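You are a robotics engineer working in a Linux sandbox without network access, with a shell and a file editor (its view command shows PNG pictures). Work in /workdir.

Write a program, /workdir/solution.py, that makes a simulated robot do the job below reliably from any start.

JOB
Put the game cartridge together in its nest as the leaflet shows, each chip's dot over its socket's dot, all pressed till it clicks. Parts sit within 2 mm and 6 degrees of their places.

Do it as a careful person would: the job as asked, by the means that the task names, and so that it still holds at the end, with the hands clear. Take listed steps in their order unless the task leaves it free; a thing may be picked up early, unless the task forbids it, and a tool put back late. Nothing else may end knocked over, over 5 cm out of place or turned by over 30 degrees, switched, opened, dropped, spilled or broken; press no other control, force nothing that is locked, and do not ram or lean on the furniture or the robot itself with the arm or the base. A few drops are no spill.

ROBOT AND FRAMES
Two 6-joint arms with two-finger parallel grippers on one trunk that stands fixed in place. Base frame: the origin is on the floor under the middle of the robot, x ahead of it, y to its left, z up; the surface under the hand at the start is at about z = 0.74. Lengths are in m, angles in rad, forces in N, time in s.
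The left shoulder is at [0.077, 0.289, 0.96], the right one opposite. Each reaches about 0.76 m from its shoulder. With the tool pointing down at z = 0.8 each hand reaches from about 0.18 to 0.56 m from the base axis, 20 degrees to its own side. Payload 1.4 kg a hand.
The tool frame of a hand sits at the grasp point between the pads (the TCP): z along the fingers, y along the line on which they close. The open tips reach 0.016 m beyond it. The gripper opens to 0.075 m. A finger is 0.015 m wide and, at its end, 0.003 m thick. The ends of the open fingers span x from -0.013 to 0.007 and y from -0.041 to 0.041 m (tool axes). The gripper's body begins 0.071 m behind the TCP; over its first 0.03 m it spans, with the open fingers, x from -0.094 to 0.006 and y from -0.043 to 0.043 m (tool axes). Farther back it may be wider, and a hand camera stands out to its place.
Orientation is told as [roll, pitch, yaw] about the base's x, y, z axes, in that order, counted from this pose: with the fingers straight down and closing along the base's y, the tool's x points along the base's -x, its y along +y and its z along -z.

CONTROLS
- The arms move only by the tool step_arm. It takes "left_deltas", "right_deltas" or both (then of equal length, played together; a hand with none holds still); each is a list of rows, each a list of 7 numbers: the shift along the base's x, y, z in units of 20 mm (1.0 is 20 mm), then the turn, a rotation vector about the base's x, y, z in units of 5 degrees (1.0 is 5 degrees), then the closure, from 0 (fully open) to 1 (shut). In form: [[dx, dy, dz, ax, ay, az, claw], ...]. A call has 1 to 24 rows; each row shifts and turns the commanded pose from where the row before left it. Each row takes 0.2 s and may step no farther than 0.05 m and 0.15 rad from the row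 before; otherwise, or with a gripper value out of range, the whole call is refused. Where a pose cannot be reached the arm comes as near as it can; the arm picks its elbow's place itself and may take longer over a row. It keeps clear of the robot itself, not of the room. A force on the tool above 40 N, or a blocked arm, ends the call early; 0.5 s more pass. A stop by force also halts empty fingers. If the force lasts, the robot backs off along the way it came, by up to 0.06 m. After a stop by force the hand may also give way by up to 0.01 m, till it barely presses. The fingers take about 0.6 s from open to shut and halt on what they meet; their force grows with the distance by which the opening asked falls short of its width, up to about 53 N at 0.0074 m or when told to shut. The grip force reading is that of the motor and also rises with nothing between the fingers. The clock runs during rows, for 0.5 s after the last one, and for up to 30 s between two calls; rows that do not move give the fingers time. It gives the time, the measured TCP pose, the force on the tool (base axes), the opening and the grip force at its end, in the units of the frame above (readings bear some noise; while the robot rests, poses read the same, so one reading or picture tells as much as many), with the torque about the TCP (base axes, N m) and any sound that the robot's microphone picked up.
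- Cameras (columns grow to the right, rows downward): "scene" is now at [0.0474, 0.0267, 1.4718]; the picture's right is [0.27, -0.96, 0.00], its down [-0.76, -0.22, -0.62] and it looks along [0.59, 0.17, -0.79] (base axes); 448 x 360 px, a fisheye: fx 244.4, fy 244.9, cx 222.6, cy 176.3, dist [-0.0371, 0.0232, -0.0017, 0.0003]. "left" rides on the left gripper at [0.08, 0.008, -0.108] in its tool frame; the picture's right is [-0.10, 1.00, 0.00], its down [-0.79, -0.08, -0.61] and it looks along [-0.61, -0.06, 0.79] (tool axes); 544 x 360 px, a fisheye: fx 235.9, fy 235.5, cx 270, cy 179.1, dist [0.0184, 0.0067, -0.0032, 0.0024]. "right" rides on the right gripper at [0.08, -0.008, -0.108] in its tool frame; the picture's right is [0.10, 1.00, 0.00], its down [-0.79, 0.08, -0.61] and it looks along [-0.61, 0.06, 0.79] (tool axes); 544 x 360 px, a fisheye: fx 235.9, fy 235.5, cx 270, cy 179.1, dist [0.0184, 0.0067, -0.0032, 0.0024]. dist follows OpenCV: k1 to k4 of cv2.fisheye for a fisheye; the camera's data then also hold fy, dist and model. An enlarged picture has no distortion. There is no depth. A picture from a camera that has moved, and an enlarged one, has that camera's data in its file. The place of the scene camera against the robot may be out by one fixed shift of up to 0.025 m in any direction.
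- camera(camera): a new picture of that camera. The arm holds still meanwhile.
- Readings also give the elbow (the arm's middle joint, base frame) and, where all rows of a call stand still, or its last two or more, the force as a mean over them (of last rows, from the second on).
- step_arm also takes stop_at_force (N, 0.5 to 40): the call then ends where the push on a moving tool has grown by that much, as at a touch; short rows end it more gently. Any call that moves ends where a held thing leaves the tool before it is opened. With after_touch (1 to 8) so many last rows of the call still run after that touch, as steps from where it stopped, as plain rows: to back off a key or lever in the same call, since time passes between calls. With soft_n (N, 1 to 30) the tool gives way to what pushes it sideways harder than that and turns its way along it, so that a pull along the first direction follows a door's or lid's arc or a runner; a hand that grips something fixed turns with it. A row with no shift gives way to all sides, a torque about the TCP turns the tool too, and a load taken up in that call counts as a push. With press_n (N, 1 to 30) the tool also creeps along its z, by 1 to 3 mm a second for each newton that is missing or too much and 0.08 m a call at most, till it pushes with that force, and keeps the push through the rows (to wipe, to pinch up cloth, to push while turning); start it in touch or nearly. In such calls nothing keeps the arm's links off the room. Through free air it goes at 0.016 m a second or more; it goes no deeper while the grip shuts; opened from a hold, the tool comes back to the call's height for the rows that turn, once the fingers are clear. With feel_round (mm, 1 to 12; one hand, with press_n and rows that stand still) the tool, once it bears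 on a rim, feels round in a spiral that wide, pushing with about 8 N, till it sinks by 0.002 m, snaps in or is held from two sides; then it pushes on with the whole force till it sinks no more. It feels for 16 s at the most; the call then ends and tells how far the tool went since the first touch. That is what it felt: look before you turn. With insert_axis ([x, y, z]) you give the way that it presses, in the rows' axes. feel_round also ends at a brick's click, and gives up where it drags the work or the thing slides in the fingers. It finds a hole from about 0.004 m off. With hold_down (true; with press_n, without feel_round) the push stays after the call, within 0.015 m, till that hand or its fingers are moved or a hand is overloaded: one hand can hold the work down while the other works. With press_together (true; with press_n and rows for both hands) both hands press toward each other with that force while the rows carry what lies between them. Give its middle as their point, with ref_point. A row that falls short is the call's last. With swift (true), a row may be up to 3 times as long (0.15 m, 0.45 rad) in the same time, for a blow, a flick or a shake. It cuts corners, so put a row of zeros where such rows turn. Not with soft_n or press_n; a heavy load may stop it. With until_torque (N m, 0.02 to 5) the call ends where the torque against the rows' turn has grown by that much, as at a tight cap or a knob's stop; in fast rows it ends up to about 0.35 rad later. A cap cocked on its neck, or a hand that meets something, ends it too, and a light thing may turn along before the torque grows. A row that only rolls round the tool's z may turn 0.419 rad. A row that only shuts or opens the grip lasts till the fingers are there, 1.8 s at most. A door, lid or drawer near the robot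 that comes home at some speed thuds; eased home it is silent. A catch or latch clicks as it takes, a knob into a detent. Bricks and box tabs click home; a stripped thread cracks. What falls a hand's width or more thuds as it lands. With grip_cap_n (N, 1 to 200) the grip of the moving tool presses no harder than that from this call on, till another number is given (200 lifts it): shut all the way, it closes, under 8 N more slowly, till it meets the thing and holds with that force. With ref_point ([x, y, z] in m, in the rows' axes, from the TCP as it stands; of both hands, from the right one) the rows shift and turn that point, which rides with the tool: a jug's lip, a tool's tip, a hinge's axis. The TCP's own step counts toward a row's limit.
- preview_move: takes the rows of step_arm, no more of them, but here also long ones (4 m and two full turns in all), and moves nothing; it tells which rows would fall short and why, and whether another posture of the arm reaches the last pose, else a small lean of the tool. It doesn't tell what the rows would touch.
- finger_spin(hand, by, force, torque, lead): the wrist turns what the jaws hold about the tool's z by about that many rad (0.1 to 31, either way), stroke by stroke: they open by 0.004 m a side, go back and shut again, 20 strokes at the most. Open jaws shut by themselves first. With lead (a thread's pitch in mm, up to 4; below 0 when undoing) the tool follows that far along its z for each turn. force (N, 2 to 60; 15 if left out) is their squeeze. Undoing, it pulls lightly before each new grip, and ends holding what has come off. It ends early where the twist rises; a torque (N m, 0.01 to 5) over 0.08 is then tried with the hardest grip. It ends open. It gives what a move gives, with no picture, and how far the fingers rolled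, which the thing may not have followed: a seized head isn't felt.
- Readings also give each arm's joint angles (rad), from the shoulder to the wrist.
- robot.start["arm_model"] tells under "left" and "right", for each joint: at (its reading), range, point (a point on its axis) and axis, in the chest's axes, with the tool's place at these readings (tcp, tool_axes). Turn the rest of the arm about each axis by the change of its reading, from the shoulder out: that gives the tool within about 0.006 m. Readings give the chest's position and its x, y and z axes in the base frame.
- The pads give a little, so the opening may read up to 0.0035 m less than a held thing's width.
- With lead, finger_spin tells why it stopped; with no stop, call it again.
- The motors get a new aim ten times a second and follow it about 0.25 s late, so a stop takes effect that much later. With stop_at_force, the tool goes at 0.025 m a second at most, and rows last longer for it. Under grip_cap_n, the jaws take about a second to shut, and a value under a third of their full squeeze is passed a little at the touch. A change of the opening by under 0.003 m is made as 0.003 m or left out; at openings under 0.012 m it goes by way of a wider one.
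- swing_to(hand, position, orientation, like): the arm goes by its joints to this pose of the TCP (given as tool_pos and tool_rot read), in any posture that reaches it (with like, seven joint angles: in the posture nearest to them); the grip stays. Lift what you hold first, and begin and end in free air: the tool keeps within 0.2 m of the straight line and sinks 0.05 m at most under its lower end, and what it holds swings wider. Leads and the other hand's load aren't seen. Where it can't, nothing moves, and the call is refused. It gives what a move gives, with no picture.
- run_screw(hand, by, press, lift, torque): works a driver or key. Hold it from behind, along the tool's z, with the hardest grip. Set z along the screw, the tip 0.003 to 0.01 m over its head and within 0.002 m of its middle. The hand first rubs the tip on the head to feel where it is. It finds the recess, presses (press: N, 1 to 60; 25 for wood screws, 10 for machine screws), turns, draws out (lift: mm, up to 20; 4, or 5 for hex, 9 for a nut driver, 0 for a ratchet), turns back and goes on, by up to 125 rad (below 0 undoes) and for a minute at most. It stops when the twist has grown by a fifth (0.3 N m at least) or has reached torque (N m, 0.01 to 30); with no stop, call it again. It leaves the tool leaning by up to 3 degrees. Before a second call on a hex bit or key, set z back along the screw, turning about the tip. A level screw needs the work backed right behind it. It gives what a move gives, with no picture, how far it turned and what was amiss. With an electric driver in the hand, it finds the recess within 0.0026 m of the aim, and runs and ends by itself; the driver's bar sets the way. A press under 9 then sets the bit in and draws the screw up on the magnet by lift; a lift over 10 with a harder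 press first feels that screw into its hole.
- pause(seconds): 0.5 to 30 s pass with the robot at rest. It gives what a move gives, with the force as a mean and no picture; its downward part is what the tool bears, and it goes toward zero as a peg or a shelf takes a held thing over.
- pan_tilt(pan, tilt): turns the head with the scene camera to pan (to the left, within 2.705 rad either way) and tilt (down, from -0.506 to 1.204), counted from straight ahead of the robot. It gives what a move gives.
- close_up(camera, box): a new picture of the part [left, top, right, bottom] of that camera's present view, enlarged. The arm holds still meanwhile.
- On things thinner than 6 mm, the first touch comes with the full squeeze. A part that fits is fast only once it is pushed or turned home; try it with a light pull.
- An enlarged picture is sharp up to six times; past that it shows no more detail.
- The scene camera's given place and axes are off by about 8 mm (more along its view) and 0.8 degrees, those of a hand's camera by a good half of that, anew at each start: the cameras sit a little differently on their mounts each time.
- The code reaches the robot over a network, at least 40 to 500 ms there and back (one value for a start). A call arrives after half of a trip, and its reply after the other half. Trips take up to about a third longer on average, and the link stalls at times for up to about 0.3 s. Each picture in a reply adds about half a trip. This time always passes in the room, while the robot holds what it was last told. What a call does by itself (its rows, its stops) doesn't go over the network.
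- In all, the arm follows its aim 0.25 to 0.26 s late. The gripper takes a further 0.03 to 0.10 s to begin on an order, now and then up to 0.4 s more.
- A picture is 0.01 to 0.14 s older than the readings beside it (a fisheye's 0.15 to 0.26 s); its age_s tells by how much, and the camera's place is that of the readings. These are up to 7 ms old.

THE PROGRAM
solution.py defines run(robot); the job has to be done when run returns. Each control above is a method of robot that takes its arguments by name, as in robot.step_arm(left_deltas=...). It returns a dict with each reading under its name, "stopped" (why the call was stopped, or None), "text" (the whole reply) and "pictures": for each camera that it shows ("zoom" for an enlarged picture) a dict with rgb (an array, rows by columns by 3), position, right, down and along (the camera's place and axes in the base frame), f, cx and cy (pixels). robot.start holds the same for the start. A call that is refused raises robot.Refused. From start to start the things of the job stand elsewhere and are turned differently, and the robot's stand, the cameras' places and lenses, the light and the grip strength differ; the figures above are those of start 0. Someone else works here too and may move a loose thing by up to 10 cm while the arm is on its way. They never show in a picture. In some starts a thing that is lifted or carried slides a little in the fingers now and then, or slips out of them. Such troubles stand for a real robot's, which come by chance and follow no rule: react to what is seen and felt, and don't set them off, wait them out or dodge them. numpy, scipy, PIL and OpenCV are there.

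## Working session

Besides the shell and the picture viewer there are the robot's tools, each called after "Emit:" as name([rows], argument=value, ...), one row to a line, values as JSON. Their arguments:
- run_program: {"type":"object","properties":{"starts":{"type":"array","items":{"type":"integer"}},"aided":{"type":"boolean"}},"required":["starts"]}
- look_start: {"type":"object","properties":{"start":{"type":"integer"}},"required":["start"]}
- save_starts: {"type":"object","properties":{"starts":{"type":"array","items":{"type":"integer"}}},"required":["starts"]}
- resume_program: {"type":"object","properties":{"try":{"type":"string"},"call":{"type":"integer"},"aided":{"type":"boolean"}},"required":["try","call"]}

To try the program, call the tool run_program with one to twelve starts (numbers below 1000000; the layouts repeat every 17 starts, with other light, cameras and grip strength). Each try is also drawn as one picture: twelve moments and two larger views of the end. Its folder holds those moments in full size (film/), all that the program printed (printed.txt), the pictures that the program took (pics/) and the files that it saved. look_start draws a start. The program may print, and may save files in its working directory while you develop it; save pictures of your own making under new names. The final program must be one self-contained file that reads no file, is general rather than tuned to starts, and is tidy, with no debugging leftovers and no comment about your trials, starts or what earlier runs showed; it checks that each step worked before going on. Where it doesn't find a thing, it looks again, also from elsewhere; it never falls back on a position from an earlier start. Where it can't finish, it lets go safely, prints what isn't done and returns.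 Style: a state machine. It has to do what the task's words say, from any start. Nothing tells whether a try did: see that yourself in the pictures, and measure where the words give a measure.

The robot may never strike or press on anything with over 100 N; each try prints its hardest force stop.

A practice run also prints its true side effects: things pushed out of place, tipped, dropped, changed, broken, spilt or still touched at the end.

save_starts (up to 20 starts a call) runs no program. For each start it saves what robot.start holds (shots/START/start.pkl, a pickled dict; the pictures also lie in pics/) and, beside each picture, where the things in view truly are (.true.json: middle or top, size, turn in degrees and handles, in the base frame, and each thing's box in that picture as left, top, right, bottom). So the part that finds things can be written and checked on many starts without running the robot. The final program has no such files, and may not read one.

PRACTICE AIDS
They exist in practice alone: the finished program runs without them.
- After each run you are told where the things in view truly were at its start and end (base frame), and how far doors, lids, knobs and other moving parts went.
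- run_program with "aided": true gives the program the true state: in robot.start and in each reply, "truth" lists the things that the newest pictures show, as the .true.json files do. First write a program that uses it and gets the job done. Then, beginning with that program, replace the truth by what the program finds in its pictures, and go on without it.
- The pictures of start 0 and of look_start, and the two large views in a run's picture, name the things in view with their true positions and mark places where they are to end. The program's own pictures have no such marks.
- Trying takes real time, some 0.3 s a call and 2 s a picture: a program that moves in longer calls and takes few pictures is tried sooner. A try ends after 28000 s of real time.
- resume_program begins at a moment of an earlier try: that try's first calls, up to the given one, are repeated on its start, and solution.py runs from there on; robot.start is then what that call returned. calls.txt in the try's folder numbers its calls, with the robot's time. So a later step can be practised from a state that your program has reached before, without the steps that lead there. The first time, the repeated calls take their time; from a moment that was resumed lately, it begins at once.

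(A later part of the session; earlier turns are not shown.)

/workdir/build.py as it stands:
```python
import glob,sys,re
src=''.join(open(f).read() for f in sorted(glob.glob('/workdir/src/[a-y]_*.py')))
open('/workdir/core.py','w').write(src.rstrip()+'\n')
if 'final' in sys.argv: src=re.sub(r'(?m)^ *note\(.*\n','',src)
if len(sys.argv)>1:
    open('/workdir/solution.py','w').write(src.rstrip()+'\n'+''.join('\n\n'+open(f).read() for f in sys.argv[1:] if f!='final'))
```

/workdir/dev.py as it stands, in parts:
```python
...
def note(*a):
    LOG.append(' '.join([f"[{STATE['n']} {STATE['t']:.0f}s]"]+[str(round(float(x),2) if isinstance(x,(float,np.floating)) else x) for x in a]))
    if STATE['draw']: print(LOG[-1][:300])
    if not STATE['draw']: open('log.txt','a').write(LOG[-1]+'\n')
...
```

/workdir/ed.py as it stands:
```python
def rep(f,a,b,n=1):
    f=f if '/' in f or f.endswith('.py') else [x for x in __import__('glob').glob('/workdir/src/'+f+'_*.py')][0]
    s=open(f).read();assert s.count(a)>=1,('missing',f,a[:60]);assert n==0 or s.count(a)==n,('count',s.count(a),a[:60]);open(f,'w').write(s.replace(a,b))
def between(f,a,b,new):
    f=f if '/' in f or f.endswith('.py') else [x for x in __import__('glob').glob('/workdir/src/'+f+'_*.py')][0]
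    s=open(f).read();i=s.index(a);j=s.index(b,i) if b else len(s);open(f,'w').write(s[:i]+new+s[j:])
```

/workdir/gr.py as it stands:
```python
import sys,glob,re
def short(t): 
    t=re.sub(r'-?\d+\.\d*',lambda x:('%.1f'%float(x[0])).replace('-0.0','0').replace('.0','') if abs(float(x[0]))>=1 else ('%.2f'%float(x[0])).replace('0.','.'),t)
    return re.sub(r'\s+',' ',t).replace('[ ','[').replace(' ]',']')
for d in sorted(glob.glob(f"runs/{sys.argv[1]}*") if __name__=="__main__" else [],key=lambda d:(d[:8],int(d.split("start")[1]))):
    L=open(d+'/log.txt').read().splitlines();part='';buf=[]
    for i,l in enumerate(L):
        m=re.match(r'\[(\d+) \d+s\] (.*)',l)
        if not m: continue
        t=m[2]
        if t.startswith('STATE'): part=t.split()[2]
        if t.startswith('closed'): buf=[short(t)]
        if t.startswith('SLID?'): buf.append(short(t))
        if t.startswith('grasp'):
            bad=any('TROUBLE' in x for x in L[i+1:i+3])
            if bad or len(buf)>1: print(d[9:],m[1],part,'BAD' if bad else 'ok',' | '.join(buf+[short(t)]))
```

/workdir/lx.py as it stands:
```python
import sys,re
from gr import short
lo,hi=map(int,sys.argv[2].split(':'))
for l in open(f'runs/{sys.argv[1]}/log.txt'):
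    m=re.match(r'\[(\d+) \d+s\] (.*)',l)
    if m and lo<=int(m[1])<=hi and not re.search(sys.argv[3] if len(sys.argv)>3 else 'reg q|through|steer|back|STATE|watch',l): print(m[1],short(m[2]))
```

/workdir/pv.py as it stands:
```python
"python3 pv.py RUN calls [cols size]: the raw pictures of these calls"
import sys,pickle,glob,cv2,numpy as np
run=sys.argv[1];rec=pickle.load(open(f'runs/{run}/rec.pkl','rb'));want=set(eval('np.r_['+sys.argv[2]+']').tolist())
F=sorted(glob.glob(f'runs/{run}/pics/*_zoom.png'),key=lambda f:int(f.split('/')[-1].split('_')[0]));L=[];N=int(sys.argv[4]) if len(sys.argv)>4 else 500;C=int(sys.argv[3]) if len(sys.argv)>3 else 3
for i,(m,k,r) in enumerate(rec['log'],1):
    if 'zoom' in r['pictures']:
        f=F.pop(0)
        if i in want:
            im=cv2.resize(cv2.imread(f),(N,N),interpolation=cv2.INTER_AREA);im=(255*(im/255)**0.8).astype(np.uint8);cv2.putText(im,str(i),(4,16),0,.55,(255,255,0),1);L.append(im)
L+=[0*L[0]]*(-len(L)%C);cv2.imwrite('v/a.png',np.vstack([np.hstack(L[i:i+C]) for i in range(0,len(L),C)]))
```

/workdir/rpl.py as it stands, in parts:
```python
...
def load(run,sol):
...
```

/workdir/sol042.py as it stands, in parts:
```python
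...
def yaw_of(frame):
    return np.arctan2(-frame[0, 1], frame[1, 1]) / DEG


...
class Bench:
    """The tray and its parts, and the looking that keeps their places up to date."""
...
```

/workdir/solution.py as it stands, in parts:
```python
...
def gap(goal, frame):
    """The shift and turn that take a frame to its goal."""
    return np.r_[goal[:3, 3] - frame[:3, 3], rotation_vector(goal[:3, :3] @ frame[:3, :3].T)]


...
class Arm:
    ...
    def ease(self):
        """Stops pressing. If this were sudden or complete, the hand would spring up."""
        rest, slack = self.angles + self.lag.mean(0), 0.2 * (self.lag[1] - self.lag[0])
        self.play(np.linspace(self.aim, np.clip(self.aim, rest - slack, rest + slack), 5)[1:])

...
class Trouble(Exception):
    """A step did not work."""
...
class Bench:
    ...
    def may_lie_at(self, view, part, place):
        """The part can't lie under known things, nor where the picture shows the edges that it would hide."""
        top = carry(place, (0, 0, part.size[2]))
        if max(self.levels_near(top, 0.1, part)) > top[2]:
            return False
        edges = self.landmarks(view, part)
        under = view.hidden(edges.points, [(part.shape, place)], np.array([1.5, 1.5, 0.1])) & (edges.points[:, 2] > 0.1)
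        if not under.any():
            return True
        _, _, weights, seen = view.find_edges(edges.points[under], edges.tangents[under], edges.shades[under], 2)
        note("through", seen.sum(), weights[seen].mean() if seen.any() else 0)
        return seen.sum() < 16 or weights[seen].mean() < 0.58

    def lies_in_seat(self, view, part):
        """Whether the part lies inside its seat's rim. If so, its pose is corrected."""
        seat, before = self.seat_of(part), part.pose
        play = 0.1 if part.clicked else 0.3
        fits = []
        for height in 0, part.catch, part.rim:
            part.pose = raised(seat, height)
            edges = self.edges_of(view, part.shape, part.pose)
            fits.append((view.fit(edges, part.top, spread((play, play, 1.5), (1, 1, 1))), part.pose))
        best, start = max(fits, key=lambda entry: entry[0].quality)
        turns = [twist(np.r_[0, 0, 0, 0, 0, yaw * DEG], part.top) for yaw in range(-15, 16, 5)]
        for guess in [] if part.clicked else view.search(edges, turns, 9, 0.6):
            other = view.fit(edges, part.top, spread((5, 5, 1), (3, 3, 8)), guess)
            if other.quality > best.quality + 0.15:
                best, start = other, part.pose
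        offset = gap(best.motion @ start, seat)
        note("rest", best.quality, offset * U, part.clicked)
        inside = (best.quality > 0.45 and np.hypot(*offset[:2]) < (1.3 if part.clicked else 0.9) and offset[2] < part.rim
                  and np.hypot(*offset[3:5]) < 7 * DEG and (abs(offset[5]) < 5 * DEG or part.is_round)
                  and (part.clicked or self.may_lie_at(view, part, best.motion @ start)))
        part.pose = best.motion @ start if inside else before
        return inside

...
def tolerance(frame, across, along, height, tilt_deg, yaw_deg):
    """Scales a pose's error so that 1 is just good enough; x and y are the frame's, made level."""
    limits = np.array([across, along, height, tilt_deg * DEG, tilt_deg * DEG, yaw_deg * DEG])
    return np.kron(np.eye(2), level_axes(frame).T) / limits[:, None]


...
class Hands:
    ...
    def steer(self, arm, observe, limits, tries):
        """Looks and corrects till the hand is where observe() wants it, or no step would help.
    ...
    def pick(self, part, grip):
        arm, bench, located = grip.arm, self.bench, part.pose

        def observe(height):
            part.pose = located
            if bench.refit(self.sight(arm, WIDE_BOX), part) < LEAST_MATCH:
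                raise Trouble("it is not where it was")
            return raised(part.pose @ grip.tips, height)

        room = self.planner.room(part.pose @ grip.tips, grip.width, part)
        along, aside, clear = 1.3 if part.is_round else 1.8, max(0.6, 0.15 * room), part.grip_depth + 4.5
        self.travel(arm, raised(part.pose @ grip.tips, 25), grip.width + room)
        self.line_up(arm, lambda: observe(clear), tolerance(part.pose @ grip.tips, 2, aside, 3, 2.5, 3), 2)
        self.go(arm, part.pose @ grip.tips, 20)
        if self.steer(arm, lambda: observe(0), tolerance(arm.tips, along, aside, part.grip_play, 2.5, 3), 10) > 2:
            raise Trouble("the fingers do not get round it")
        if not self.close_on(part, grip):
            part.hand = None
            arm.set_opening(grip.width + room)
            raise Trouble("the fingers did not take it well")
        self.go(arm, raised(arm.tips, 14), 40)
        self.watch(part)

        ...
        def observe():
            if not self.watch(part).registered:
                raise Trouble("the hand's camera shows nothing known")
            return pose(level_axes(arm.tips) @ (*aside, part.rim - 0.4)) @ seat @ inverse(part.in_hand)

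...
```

```bash
cd /workdir && python3 pv.py 042_start61 224,227,232,233,243,250,251,254 4 450; grep -h "closed" runs/042*/log.txt | python3 -c "
import sys,re,numpy as np
A=[]
for l in sys.stdin:
    v=re.findall(r'\[([^\]]*)\]',l)[2];v=np.array(v.split(),float);A.append(v)
A=np.array(A);np.set_printoptions(precision=1,suppress=True);print(len(A));print(np.percentile(A,[0,5,25,50,75,95,100],axis=0))"; grep -B3 "did not take it well" runs/042*/log.txt | grep "closed\|grasp" | cut -c6-170
```

```text
97
[[-3.5 -2.7 -3.9 -0.7 -0.8 -0.5]
 [-0.8 -0.8 -1.4 -0.3 -0.3 -0.3]
 [-0.2 -0.3 -0.2 -0.1 -0.1 -0. ]
 [ 0.  -0.   0.   0.   0.   0. ]
 [ 0.4  0.2  0.1  0.1  0.1  0.1]
 [ 1.4  0.9  0.7  0.3  0.2  0.3]
 [ 4.7  4.5  7.   0.8  0.7  0.5]]
042_start52/log.txt-[117 175s] closed 15.4 [ 0.12  0.17 -0.35 -0.29 -0.18  0.07] [-0.45  0.9  -1.93  0.29  0.17  0.02]
042_start52/log.txt-[118 175s] grasp 0.93 [ 0.04  0.99 -2.86  0.48 -0.01 -0.08] [-0.59  0.23  0.03 -0.48  0.08  0.18]
042_start53/log.txt-[155 196s] closed 15.4 [-0.63  0.47 -0.25  0.08  0.25  0.01] [-0.86 -0.49 -2.1   0.05 -0.06  0.07]
042_start53/log.txt-[156 196s] grasp 0.81 [ 0.23  0.08 -3.71  0.44  0.48  0.28] [-1.87  0.16  1.22 -0.26 -0.24 -0.19]
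042_start53/log.txt-[246 301s] closed 19.2 [ 0.31  0.15  0.7  -0.5   0.42 -0.54] [-3.5   4.51 -3.56  0.8   0.7   0.38]
042_start53/log.txt-[247 301s] grasp 0.48 [-2.7   0.16 -2.38  0.05  1.15 -0.1 ] [-0.81  4.51 -0.54  0.28  0.01 -0.05]
042_start57/log.txt-[276 354s] closed 18.2 [-0.01 -0.19  0.17  0.22 -0.22 -0.12] [-0.21 -0.   -0.66 -0.05  0.12  0.11]
042_start57/log.txt-[277 354s] grasp 0.74 [-2.66 -0.43 -1.69 -0.18  0.03  0.  ] [ 2.19 -0.03  1.02  0.36 -0.09 -0.13]
042_start59/log.txt-[378 406s] closed 17.3 [ 0.74 -0.9  -0.42 -0.2   0.04 -0.15] [-0.5  -0.21 -1.   -0.05 -0.04  0.21]
042_start59/log.txt-[379 406s] grasp 0.84 [-0.01 -1.54 -1.87 -0.92 -0.25  0.83] [ 0.42  0.4   0.59  0.71  0.31 -0.85]
042_start61/log.txt-[226 321s] closed 18.7 [-0.53  0.34  0.36  0.22  0.2  -0.17] [ 0.39 -0.22 -3.88 -0.31 -0.22  0.18]
042_start61/log.txt-[227 321s] grasp 0.74 [-0.02  0.31 -3.41 -0.36  0.14  0.  ] [-0.6   0.28 -0.09  0.32 -0.05 -0.07]
042_start61/log.txt-[245 358s] closed 2.2 [ 0.53 -0.21  0.77 -0.01 -0.02  0.02] [ 4.66  2.31  7.04  0.16 -0.78  0.21]
042_start64/log.txt-[70 108s] closed 46.7 [-0.97 -0.67  0.46 -0.55 -0.15  0.  ] [ 0.73  0.62  0.37  0.06 -0.1   0.06]
042_start64/log.txt-[185 248s] closed 15.5 [-0.73  0.14 -0.54 -0.05  0.01 -0.04] [-0.31 -0.29 -1.58  0.    0.06 -0.  ]
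042_start64/log.txt-[186 248s] grasp 0.83 [ 0.3   0.11 -4.19  0.71  0.32 -0.46] [-1.45  0.01  1.57 -0.76 -0.18  0.4 ]
```

View /workdir/v/a.png

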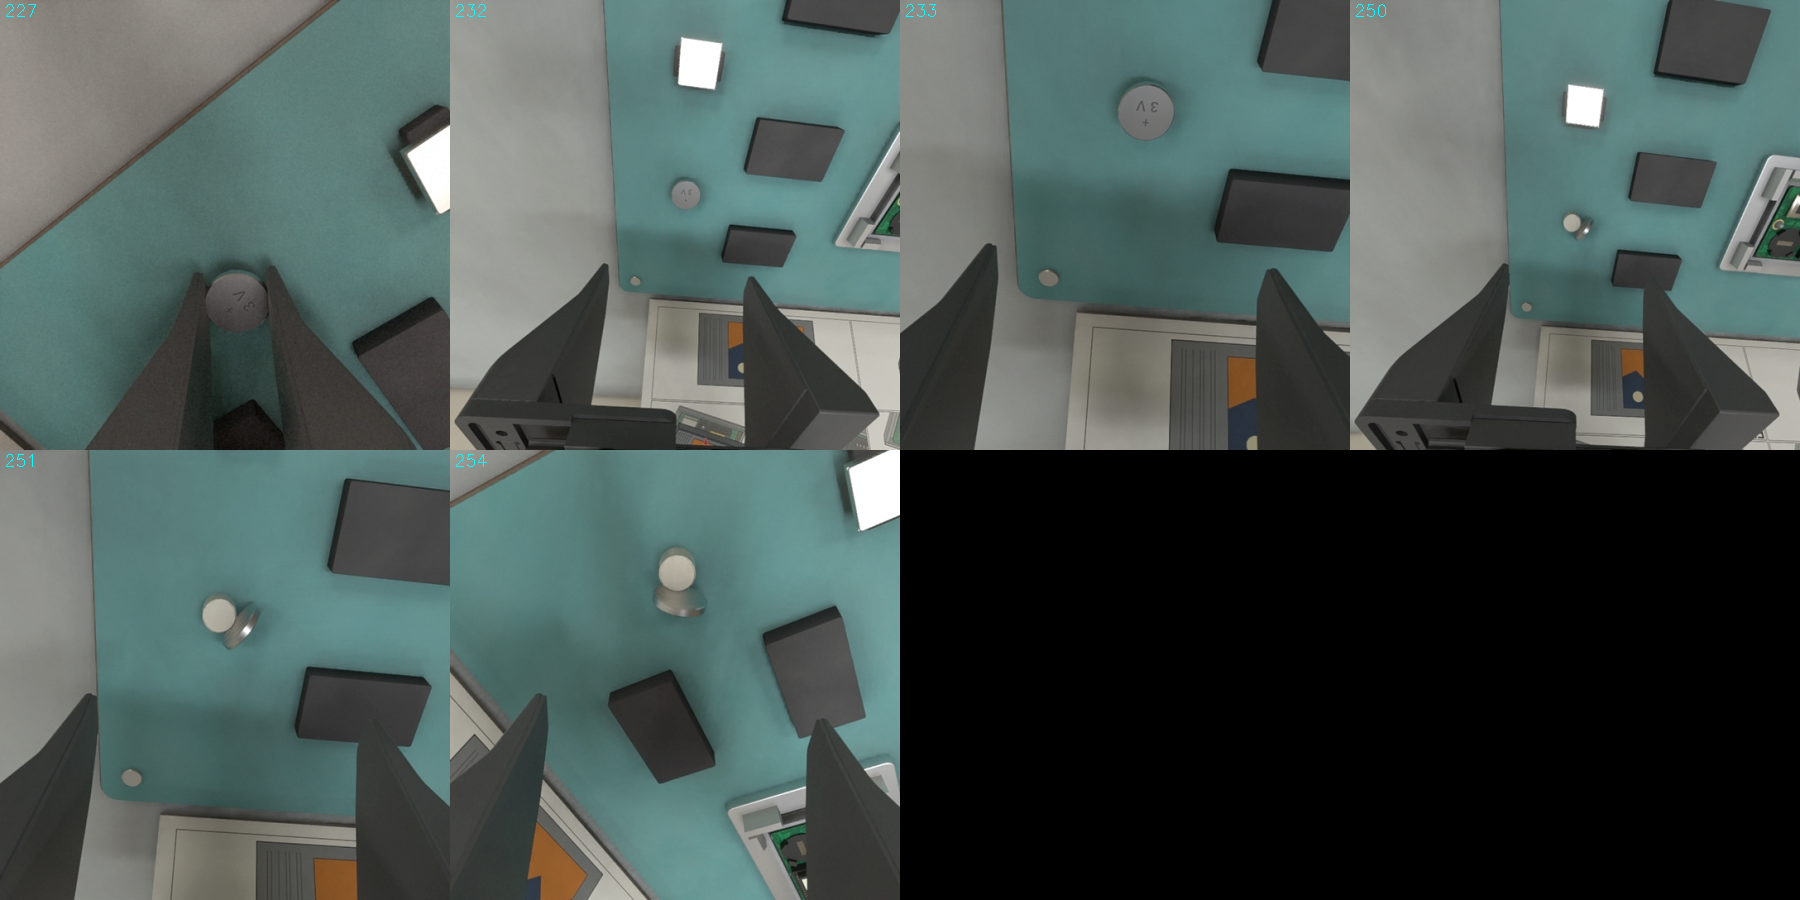

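```bash
cd /workdir && python3 - <<'E'
import pickle,numpy as np,glob,re
np.set_printoptions(precision=1,suppress=True,linewidth=200)
rows=[]
for d in sorted(glob.glob('runs/03[58]*')+glob.glob('runs/042*')):
    try: rec=pickle.load(open(d+'/rec.pkl','rb'))
    except: continue
    L=rec['log']
    for i,(m,k,r) in enumerate(L):
        if m=='step_arm' and 'grip_cap_n' in k:
            s='left' if 'left_deltas' in k else 'right'
            S=[x for x in L[:i] if x[0]=='step_arm'][-2:]
            q=lambda r:1000*np.array(r[s+'_joint angles'])[[0,1,3,4,5,6]]
            p=lambda r:1000*np.array(r[s+'_tool_pos'])
            dp=p(r)-p(S[1][2])
            rows.append((np.linalg.norm(dp),d[5:],i+1,s[0],dp,q(r)-q(S[1][2]),q(S[1][2])-q(S[0][2]),q(r),round(r[s+'_gripper_width']*1000,1), p(L[i-1][2])-p(S[1][2]) if s+'_tool_pos' in L[i-1][2] else None))
rows.sort(key=lambda r:-r[0])
print(len(rows),np.percentile([r[0] for r in rows],[50,75,90,95]))
for r in rows[:28]: print(*r[1:4],r[4],'dq',r[5],'prev',r[6],'q',r[7][1:3],r[8],r[9])
E
```

```text
300 [0.6 1.2 2.2 3.1]
042_start61 245 l [4.4 2.3 6.9] dq [ -5.  -9. -10.  12.  12.  -3.] prev [ 0.  0. -9.  0.  0.  0.] q [1134.  850.] 2.2 None
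042_start53 246 l [-3.3  4.2 -4. ] dq [ 0.  0. 14.  7. -1.  5.] prev [ 2.  2.  3. 16.  0. 14.] q [1051. 1007.] 19.2 None
035_start38 135 r [3.8 1.  2.7] dq [ 0.  0. -9. -5.  0.  0.] prev [  0.   0.  -8. -21.   2.   0.] q [1119.  892.] 39.7 None
038_start46 79 r [3.9 1.2 1.6] dq [ 0.  0. -9. -2.  2.  0.] prev [ -2.   0. -12.  -9.   0.   0.] q [ 721. 1656.] 39.8 None
038_start47 306 r [-2.  -0.2 -3.8] dq [ 0.  0. 16. -9.  0.  0.] prev [ 0.  2.  1. -7.  2.  0.] q [1105.  972.] 18.2 None
042_start61 226 l [ 0.3 -0.1 -3.9] dq [ -1.   0.  18. -23.  -3.   0.] prev [ -2.  10.   9. -12.  -4.  -7.] q [1206.  819.] 18.7 None
035_start30 267 r [ 3.7  0.3 -0.7] dq [  0.   0.  -2. -14.   0.   0.] prev [ 0.  0.  0. -5.  0.  0.] q [1110.  946.] 18.6 None
035_start33 188 l [-2.   1.5 -2.7] dq [ 2.  0. 10. -3.  0. -1.] prev [ 0.  0.  7.  0. -9. -7.] q [1054. 1028.] 19.4 None
042_start59 187 l [ 1.3 -2.5  1.9] dq [ 0.  0. -9.  0. -7.  2.] prev [  0.   0.   0. -14. -14.   0.] q [1121.  881.] 15.1 None
035_start33 217 l [ 1.6 -2.8  0.5] dq [  1.   0.   0. -14.   0.   5.] prev [-1.  0.  0. -1.  0. 11.] q [1045. 1038.] 19.4 None
038_start56 333 r [-1.4 -1.1 -2.7] dq [  0.   0.  16. -16.   2.   0.] prev [ -2.  21.   0. -16.   4.  -7.] q [1080. 1147.] 18.5 None
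042_start57 85 r [-3.1 -0.8  0. ] dq [ 0.  0.  0. 12. -3.  1.] prev [-2.  0.  0. 11. -7. -1.] q [ 873. 1356.] 39.6 None
035_start31 319 r [2.8 1.2 0.5] dq [  0.   1.  -2. -10.   0.   0.] prev [  0.  -1.   0. -21.   0.   0.] q [1031. 1091.] 18.3 None
038_start56 198 l [-2.   2.3 -0.4] dq [ 0.  0.  0. 12.  0. -4.] prev [ 1.  0. 11.  2.  0. -2.] q [1121.  941.] 29.4 None
042_start54 29 l [ 2.4 -0.6  1.8] dq [-2.  0. -8.  0.  0. -2.] prev [ 0.  0. -6.  0.  0.  2.] q [1037. 1058.] 49.8 None
035_start31 260 l [ 1.3 -1.8  2.1] dq [ 2.  0. -9.  0.  0. -6.] prev [ -2.   0.  -5.   0.   0. -10.] q [1134.  843.] 19.2 None
035_start37 30 l [-2.   0.9 -2.1] dq [ 0.  0.  9. -2.  0.  2.] prev [0. 0. 7. 2. 0. 9.] q [1030. 1084.] 50.0 None
035_start38 66 r [2.5 1.3 1.1] dq [ -2.   2. -12.   2.   0.   0.] prev [ 3. 19.  0. -9.  5. -7.] q [1035. 1173.] 47.0 None
042_start54 145 r [ 2.9 -0.1  0. ] dq [ -2.  -2.   2. -12.   4.   0.] prev [ 0.  0.  0. -7.  3.  0.] q [ 714. 1705.] 15.3 None
035_start38 29 l [ 1.6 -1.   2.2] dq [ 0.  0. -4. -3. -3.  0.] prev [ -6.   0.   0. -14.  -5.   0.] q [1094. 1038.] 50.0 None
038_start47 33 l [-1.7  0.8 -2.1] dq [-2.  0.  9. -2.  0.  5.] prev [-5.  0.  0. -3. -1.  9.] q [1140.  965.] 50.2 None
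035_start37 90 r [1.  0.6 2.4] dq [ 0. -2. -7.  5.  5. -2.] prev [ 1.  2. -4.  0.  3. -7.] q [1152.  890.] 46.7 None
035_start40 223 l [-0.9  0.5 -2.4] dq [ 0.  0.  9. -9.  0.  0.] prev [  0.  14.   5. -21.  -2. -16.] q [1021. 1121.] 19.4 None
038_start45 144 l [-0.6 -1.  -2.3] dq [ 4.  2.  4. -7.  4.  0.] prev [  2.   7.  29. -33.   3.   7.] q [1117.  866.] 15.2 None
035_start29 71 r [-2.3 -0.2 -1. ] dq [2. 0. 5. 0. 0. 0.] prev [ 0.  0.  4. 14.  0.  0.] q [ 719. 1674.] 39.8 None
035_start34 23 l [-1.1  0.3 -2.2] dq [ 0.  7.  0.  0. -2.  7.] prev [  0.  21.  11. -34.  -4.   7.] q [ 585. 1955.] 50.0 None
038_start55 319 r [-1.1 -0.3 -2.1] dq [-2.  5.  0.  0.  0. -4.] prev [  0.  23.  11. -30.   3.  -2.] q [ 717. 1723.] 17.6 None
035_start29 378 r [ 1.2  2.  -0.3] dq [ -2.   7. -12.   2.   0.  -4.] prev [ -3.  29.   3. -19.  -9.  -3.] q [1019. 1166.] 57.5 None
```

```bash
cd /workdir && python3 lx.py 042_start60 300:330 | cut -c1-140; echo; python3 lx.py 042_start62 325:360 | cut -c1-140; echo; python3 lx.py 042_start64 320:345 | cut -c1-140; echo;  python3 lx.py 042_start62 408:432 | cut -c1-140; echo; python3 lx.py 042_start65 470:497 | cut -c1-140; echo; python3 lx.py 042_start58 136:146 | cut -c1-200;  echo; python3 lx.py 042_start64 52:74 | cut -c1-140
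```

```text
304 landed [.36 -.24 3.8 .13 -.17 1.7] 6.9 4.9
320 landed [-1.4 .73 1.1 .76 .08 2.7] 5.2 8.2
322 let go 10 10
324 rest .99 [-.66 -4.7 3.8 -4.6 3.9 -.04] False
324 TROUBLE it is not in its seat
328 tilted .79 1 4.7 [11.3 -30.9 16.8]
328 seek 12 1 [11.3 -30.9 16.8 24.1 4.7]
328 found [11.3 -30.9 16.8 24.1 4.7]
328 rest .87 [-.09 -.13 -1.3 -1.4 1.2 -.00] False

330 closed 18.2 [-1.1 -.60 -.08 .07 .43 -.07] [-.00 .30 -.10 .00 -.00 .00]
331 grasp .81 [-1.1 .05 -.20 -.28 .80 .01] [.16 -.53 -.00 .36 -.41 -.12]
345 landed [-1.1 -.97 2.1 .29 .12 1.3] 4.6 4.1
353 landed [.35 -.11 2.2 .41 .28 .78] .27 4
355 let go 10.4 10
357 rest 1 [.55 -2.8 4.2 .55 -.25 -1.9] False
357 TROUBLE it is not in its seat

330 landed [.43 -.12 3.8 -.04 -.41 -.65] 4.7 3.5
338 landed [-.03 .01 3.7 .24 .05 -2.8] 3 7.7
340 let go 10.1 10
342 rest .91 [.09 1.7 3.9 1.3 1.2 -4.4] False
342 TROUBLE it is not in its seat

408 let go 10.1 10
410 rest .99 [.15 .03 -.13 .32 -.36 .88] True
413 found False
413 found False
413 TROUBLE it is not where it was expected
416 found False
416 found False
416 TROUBLE it is not where it was expected
420 TROUBLE it is nowhere on the tray
424 tilted .98 .98 .46 [-72.7 -10.2 -.47]
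424 seek 12 .98 [-72.8 -10.2 -.02 .16 .01]
424 found [-72.8 -10.2 -.02 .16 .01]
424 route left 58 -89.8 -.00 True [.32 .27 13.8] -90.1

489 landed [-.46 -.50 1.7 .08 .24 -.03] .93 6.3
491 let go 10.2 10
493 rest .95 [-.68 -.67 1.4 -.16 .02 .09] False
493 TROUBLE it is not in its seat
495 tilted .88 .88 1.7 [-.92 .24 16.8]
495 seek 12 .88 [.62 .32 13.8 -.18 .02]
495 found [.62 .32 13.8 -.18 .02]
495 rest .88 [-.93 -.55 2.3 -1.4 .85 -.49] False
495 route left 58 89.8 -20 True [.45 .66 13.8] 89.9

141 TROUBLE the arm did not get there
146 seek 12 .84 holder
146 found [-19.9 -124.9 10.2 -179.9 .00]
146 route right 30.3 .07 -15 True [-14 12.7 14.1] -179.9

70 closed 46.7 [-.97 -.67 .46 -.55 -.15 .00] [.73 .62 .37 .06 -.10 .06]
71 TROUBLE the fingers did not take it well
```

```bash
cd /workdir && grep -n "^\[41[0-9] \|^\[42[0-4] \|^\[[0-9] \|^\[10 " runs/042_start62/log.txt | cut -c1-120 | head -50; grep "^\[13[5-9] \|^\[14[0-3] " runs/042_start58/log.txt | cut -c1-200; grep "route\|closed\|let go" runs/042_start64/log.txt | head -8 | cut -c1-130;  python3 pv.py 042_start62 352,353,357,412,413,416 3 450
```

```text
1:[0 0s] STATE survey None
2:[5 6s]   reg q 0.85 1119 [ 1.07  0.58 -0.46 -0.46 -0.25 -0.24] sd [15. 15. 15.]
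3:[6 6s] through 49 0.77
4:[6 6s] through 49 0.77
5:[6 6s] through 42 0.77
6:[7 6s] through 37 0.77
7:[7 6s] through 37 0.77
8:[7 6s] through 24 0.47
9:[7 6s] STATE calibrate None
10:[9 12s] mount 0.86
11:[10 12s]   reg q 0.81 779 [-10.67  15.75   0.63  -1.13  -1.05   0.9 ] sd [23.7 24.2 16.2]
490:[410 462s]   reg q 0.76 1242 [-0.66  0.41 -2.63 -0.15 -0.03  0.08] sd [1.5 1.6 1.7]
491:[410 462s] back 205 783 [ 0.32  0.27 -0.07]
492:[410 462s] rest 0.99 [ 0.15  0.03 -0.13  0.32 -0.36  0.88] True
493:[410 462s] STATE next_part tin shield
494:[410 462s] STATE locate front shell
495:[413 466s]   reg q 0.71 1954 [-0.9  -0.33  0.52  0.07  0.14  0.23] sd [1.  1.1 1.2]
496:[413 466s] through 324 0.67
497:[413 466s] through 296 0.71
498:[413 466s] through 356 0.66
499:[413 466s] through 306 0.68
500:[413 466s] through 474 0.68
501:[413 466s] through 381 0.64
502:[413 466s] through 451 0.64
503:[413 466s] through 379 0.65
504:[413 466s] through 395 0.66
505:[413 466s] through 395 0.66
506:[413 466s] through 537 0.66
507:[413 466s] through 536 0.66
508:[413 466s] through 472 0.65
509:[413 466s] through 473 0.65
510:[413 466s] through 482 0.63
511:[413 466s] through 462 0.63
512:[413 466s] found False
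513:[413 466s] through 306 0.66
514:[413 466s] through 296 0.71
515:[413 466s] through 310 0.66
516:[413 466s] through 356 0.66
517:[413 466s] through 390 0.71
518:[413 466s] through 474 0.68
519:[413 466s] through 381 0.64
520:[413 466s] through 482 0.65
521:[413 466s] through 393 0.66
522:[413 466s] through 393 0.66
523:[413 466s] through 527 0.66
524:[413 466s] through 527 0.66
525:[413 466s] through 472 0.65
526:[413 466s] through 473 0.65
527:[413 466s] through 380 0.66
528:[413 466s] through 482 0.63
[135 179s]   reg q 0.91 513 [-0.12 -0.13 -0.11 -0.02  0.   -0.02] sd [0.8 0.7 0.7]
[135 179s] seek 12 0.89 holder
[135 179s] found [ -19.88 -124.97   10.2   179.96    0.  ]
[135 179s] STATE plan save chip
[135 179s] route left 30.3 179.96 -10.0 True [-14.01  12.73  14.1 ] 0.1
[135 179s] STATE pick save chip
[139 193s]   reg q 0.81 1536 [-0.66 -0.62 -0.34  0.29  0.35  0.07] sd [4.1 5.  4.7]
[141 196s]   reg q 0.87 1259 [ 0.56 -0.2   0.39 -0.04 -0.04  0.1 ] sd [0.8 0.9 0.9]
[141 196s] steer [-0.41  0.6  -0.39  0.18 -0.08 -0.42] 0.43 0.49
[141 196s] TROUBLE the arm did not get there
[141 196s] STATE locate save chip
[16 29s] route left 51.0 90.06 -10.0 False [-105.   70.    0.] -150.0
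[29 48s] closed 50.1 [ 0.85  0.62  0.    1.34 -0.79 -0.83] [ 0.13  0.47 -0.32  0.23 -0.12  0.07]
[47 75s] let go 9.9 10.0
[51 80s] route right 51.0 29.65 -0.0 True [ 0.   0.  11.5] 90.0
[70 108s] closed 46.7 [-0.97 -0.67  0.46 -0.55 -0.15  0.  ] [ 0.73  0.62  0.37  0.06 -0.1   0.06]
[75 116s] route right 51.0 29.78 5.0 True [ 0.   0.  11.5] 90.0
[87 130s] closed 49.9 [-0.96  0.3  -0.45  0.06  0.36 -0.22] [-0.08 -0.23 -0.11 -0.1  -0.06 -0.01]
[105 151s] let go 10.1 10.0
```

View /workdir/v/a.png

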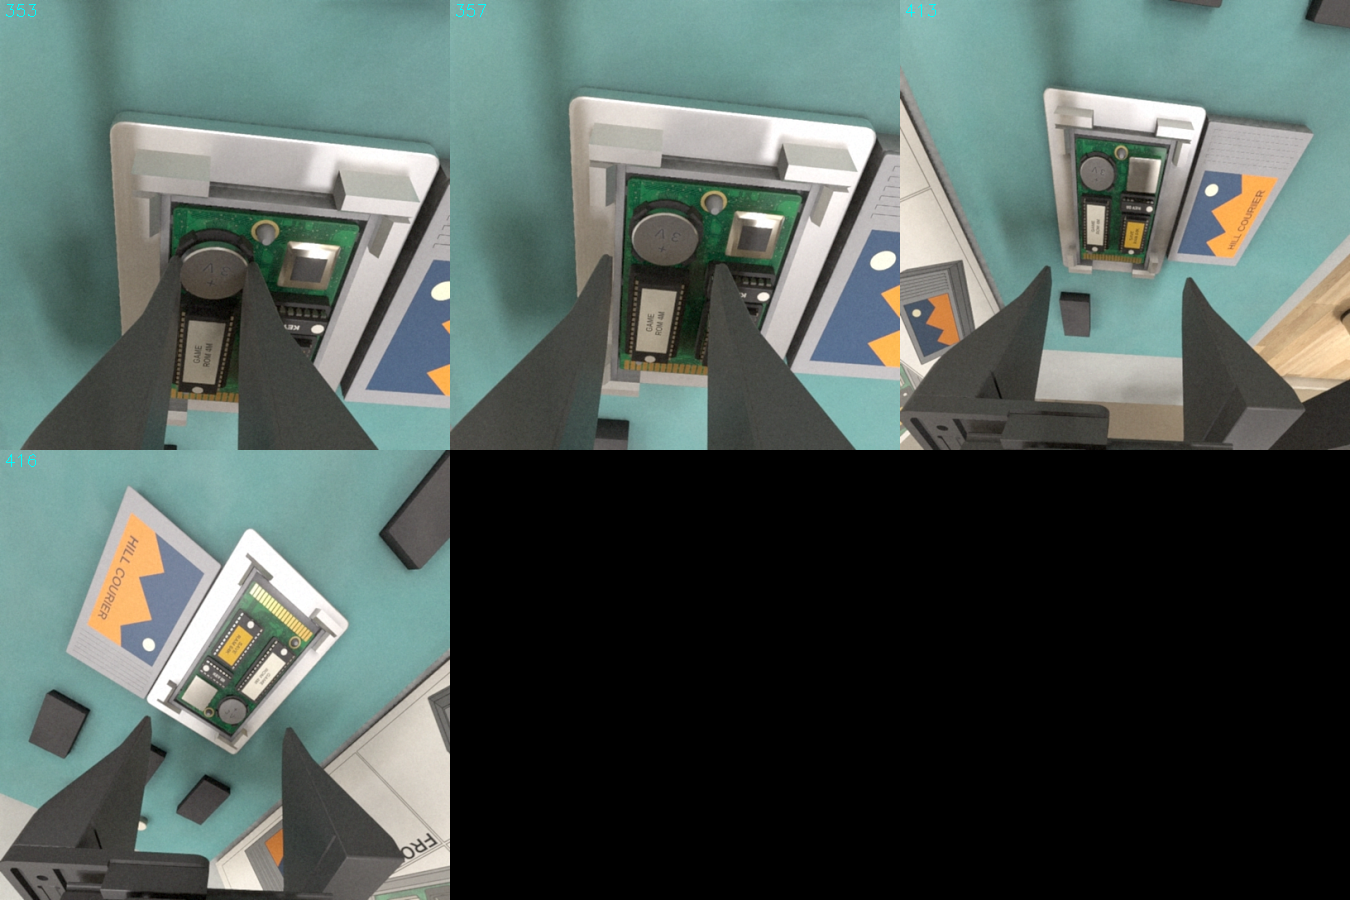

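```bash
cd /workdir && grep "^\[41[6-9] \|^\[42[0-4] " runs/042_start62/log.txt | grep -v "^\[416.*through" | cut -c1-120 | head -40; cat rpl.py; cat > t10.py <<'E'
import sys,numpy as np,rpl
run,sol=sys.argv[1:3]
S,play=rpl.load(run,sol)
old=S.Bench.may_lie_at
def m(self,view,part,place):
    r=old(self,view,part,place)
    if S.STATE['n']<8 or 416<S.STATE['n']<422: print(S.STATE['n'],'may',np.r_[place[:3,3],S.yaw_of(place)].round(1),r,S.LOG[-1],file=sys.stderr)
    return r
S.Bench.may_lie_at=m
o2=S.Bench.seek
def seek(self,view,part,*a):
    r=o2(self,view,part,*a)
    if S.STATE['n']<8 or 416<S.STATE['n']<422: print([(p[:2,3].round(),round(f.quality,2),round(f.support)) for p,f in r],file=sys.stderr)
    return r
S.Bench.seek=seek
play(int(sys.argv[3]))
E
python3 t10.py 042_start62 sol042.py 423 2>&1 | cut -c1-200; python3 pv.py 042_start62 5:8,419,420,422 3 450
```

```text
[416 475s]   reg q 0.75 2199 [ 0.11  0.93  1.3  -0.45 -0.13  0.1 ] sd [5.8 5.9 6.6]
[416 475s] found False
[416 475s] found False
[416 475s] TROUBLE it is not where it was expected
[416 475s] STATE locate front shell
[416 475s] STATE search front shell
[419 484s] through 49 0.77
[419 484s] through 49 0.77
[419 484s] through 44 0.77
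[419 484s] through 49 0.77
[420 484s] through 37 0.77
[420 484s] through 37 0.77
[420 484s] through 35 0.77
[420 484s] through 43 0.79
[420 484s] TROUBLE it is nowhere on the tray
[420 484s] STATE locate front shell
[420 484s] STATE search front shell
[421 484s] through 49 0.77
[421 484s] through 49 0.77
[421 484s] through 10 0.76
[421 484s] through 49 0.77
[422 484s] through 37 0.77
[422 484s] through 37 0.77
[422 484s] through 34 0.77
[422 484s] through 43 0.79
[422 484s] STATE locate front shell
[424 490s]   reg q 0.74 1828 [ 4.27 -1.01  1.98 -0.21 -1.04  0.11] sd [3.6 3.4 3.6]
[424 490s] through 42 0.43
[424 490s] through 42 0.43
[424 490s] through 42 0.43
[424 490s] through 42 0.43
[424 490s] through 49 0.41
[424 490s] through 49 0.41
[424 490s] through 52 0.43
[424 490s] through 52 0.43
[424 490s] through 52 0.43
[424 490s] through 51 0.42
[424 490s] through 52 0.43
[424 490s] through 52 0.43
[424 490s] through 52 0.43
"replay helper: load(RUN, sol) -> module S, play(upto)"
import sys,pickle,glob,cv2,numpy as np,importlib.util,io,contextlib
cv2.setNumThreads(1)
class End(BaseException):pass
def load(run,sol):
    rec=pickle.load(open(f'runs/{run}/rec.pkl','rb'))
    spec=importlib.util.spec_from_file_location('sol',sol);S=importlib.util.module_from_spec(spec);spec.loader.exec_module(S)
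    FILES=sorted(glob.glob(f'runs/{run}/pics/*_zoom.png'),key=lambda f:int(f.split('/')[-1].split('_')[0]))
    def play(upto=9999):
        class Rep:
            start=rec['start'];Refused=RuntimeError;k=0
            def __getattr__(s,m):
                def call(**kw):
                    if s.k>=len(rec['log']) or s.k>upto: raise End
                    mm,_,r=rec['log'][s.k];s.k+=1
                    if mm!=m: print('diverged',run,s.k,file=sys.stderr);raise End
                    r=dict(r);r['pictures']={c:{**p,'rgb':cv2.imread(FILES.pop(0))[...,::-1].copy()} for c,p in r['pictures'].items()}
                    return r
                return call
        S.STATE['draw']=S.STATE['draw'] or (lambda *a:0)
        try:
            with contextlib.redirect_stdout(io.StringIO()): S.Job(S.Recorder(Rep())).run()
        except End:pass
    return S,play
6 may [-73.   -9.9  -0.    0.1] False [6 6s] through 49 0.77
6 may [-73.   -9.9  -0.    0.1] False [6 6s] through 49 0.77
6 may [ -2.2 -13.3   0.    0.2] True [6 6s] through 49 0.77
6 may [-69.3  -9.7  -0.    6.1] False [6 6s] through 42 0.77
[(array([ -2., -13.]), 0.43, 148)]
7 may [-72.8 -10.   -0.    0.3] False [7 6s] through 37 0.77
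7 may [-72.8 -10.   -0.    0.3] False [7 6s] through 37 0.77
7 may [-2.8 13.2  0.   0.5] True [7 6s] through 24 0.47
7 may [ 33.3 136.4  -0.  180. ] False [7 6s] through 24 0.47
[(array([-3., 13.]), 0.33, 127)]
419 may [-72.9  -9.9  -0.    0.1] False [419 484s] through 49 0.77
419 may [-72.9  -9.9  -0.    0.1] False [419 484s] through 49 0.77
419 may [-69.2  -9.4  -0.   -5.9] False [419 484s] through 44 0.77
419 may [ -72.9  -10.    -0.  -179.9] False [419 484s] through 49 0.77
[]
420 may [-72.8 -10.   -0.    0.3] False [420 484s] through 37 0.77
420 may [-72.8 -10.   -0.    0.2] False [420 484s] through 37 0.77
420 may [ -73.    14.8   -0.  -179.6] False [420 484s] through 35 0.77
420 may [ -72.9    5.9   -0.  -179.7] False [420 484s] through 43 0.79
[]
421 may [-72.9  -9.9  -0.    0.1] False [421 484s] through 49 0.77
421 may [-72.9  -9.9  -0.    0.1] False [421 484s] through 49 0.77
421 may [-75.2  -9.8   0.   -4.1] True [421 484s] through 10 0.76
421 may [ -73.   -10.    -0.  -179.9] False [421 484s] through 49 0.77
[(array([-75., -10.]), 0.43, 161)]
```

View /workdir/v/a.png

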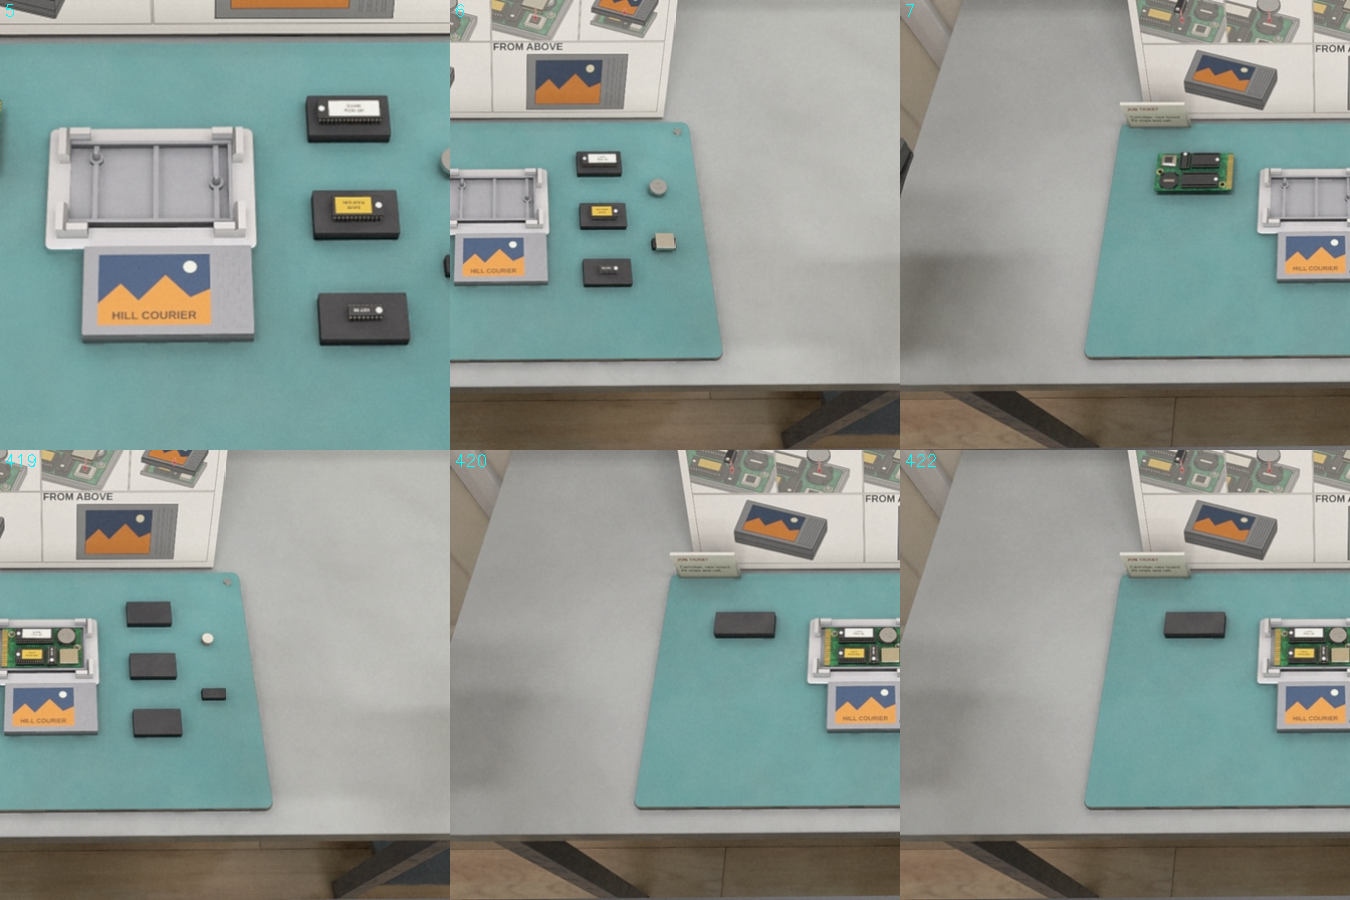

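```bash
cd /workdir && python3 - <<'E'
from ed import *
rep('e',' & (edges.points[:, 2] > 0.1)\n','\n')
rep('e','return seen.sum() < 16 or','return seen.sum() < (100 if part.is_large else 16) or')
rep('e','(1.3 if part.clicked else 0.9)','(1.3 if part.clicked or part.is_large else 0.9)')
rep('g','''        if self.steer(arm, lambda: observe(0), tolerance(arm.tips, along, aside, part.grip_play, 2.5, 3), 10) > 2:
            raise Trouble("the fingers do not get round it")
''','''        limits = tolerance(arm.tips, along, aside, part.grip_play, 2.5, 3)
        for _ in range(2):
            self.steer(arm, lambda: observe(0), limits, 8)
            note("EASE", (before := arm.tips)[2, 3])
            arm.ease()
            note("eased", gap(arm.tips, before) * U, np.linalg.norm(limits @ gap(part.pose @ grip.tips, arm.tips)))
            if np.linalg.norm(limits @ gap(part.pose @ grip.tips, arm.tips)) < 2:
                break
        else:
            raise Trouble("the fingers do not get round it")
''')
rep('d','''"""Stops pressing. If this were sudden or complete, the hand would spring up."""''','''"""Lets the joints' aims go slack, so that the hand stays put. If this were sudden, it would jump."""''')
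E
grep -h "through" runs/042*/log.txt | awk '{n=$4;w=$5; if (n>=60 && w>0.5) print n,w}' | sort -n | uniq | awk '{printf "%s:%s ",$1,$2}' | cut -c1-900; python3 build.py dev.py && cp solution.py sol043.py && rm -rf src043 && cp -r src src043
```

```text
272:0.77 296:0.71 306:0.66 306:0.68 307:0.76 310:0.66 310:0.76 311:0.76 324:0.67 327:0.76 343:0.74 356:0.66 368:0.69 379:0.65 380:0.66 381:0.64 386:0.7 390:0.71 393:0.66 395:0.66 411:0.69 451:0.64 454:0.7 455:0.7 456:0.7 458:0.71 459:0.7 462:0.63 462:0.71 469:0.7 470:0.7 472:0.65 473:0.65 474:0.68 482:0.63 482:0.65 487:0.71 492:0.71 495:0.7 496:0.7 503:0.72 526:0.72 527:0.66 527:0.72 534:0.72 536:0.66 537:0.66 
```

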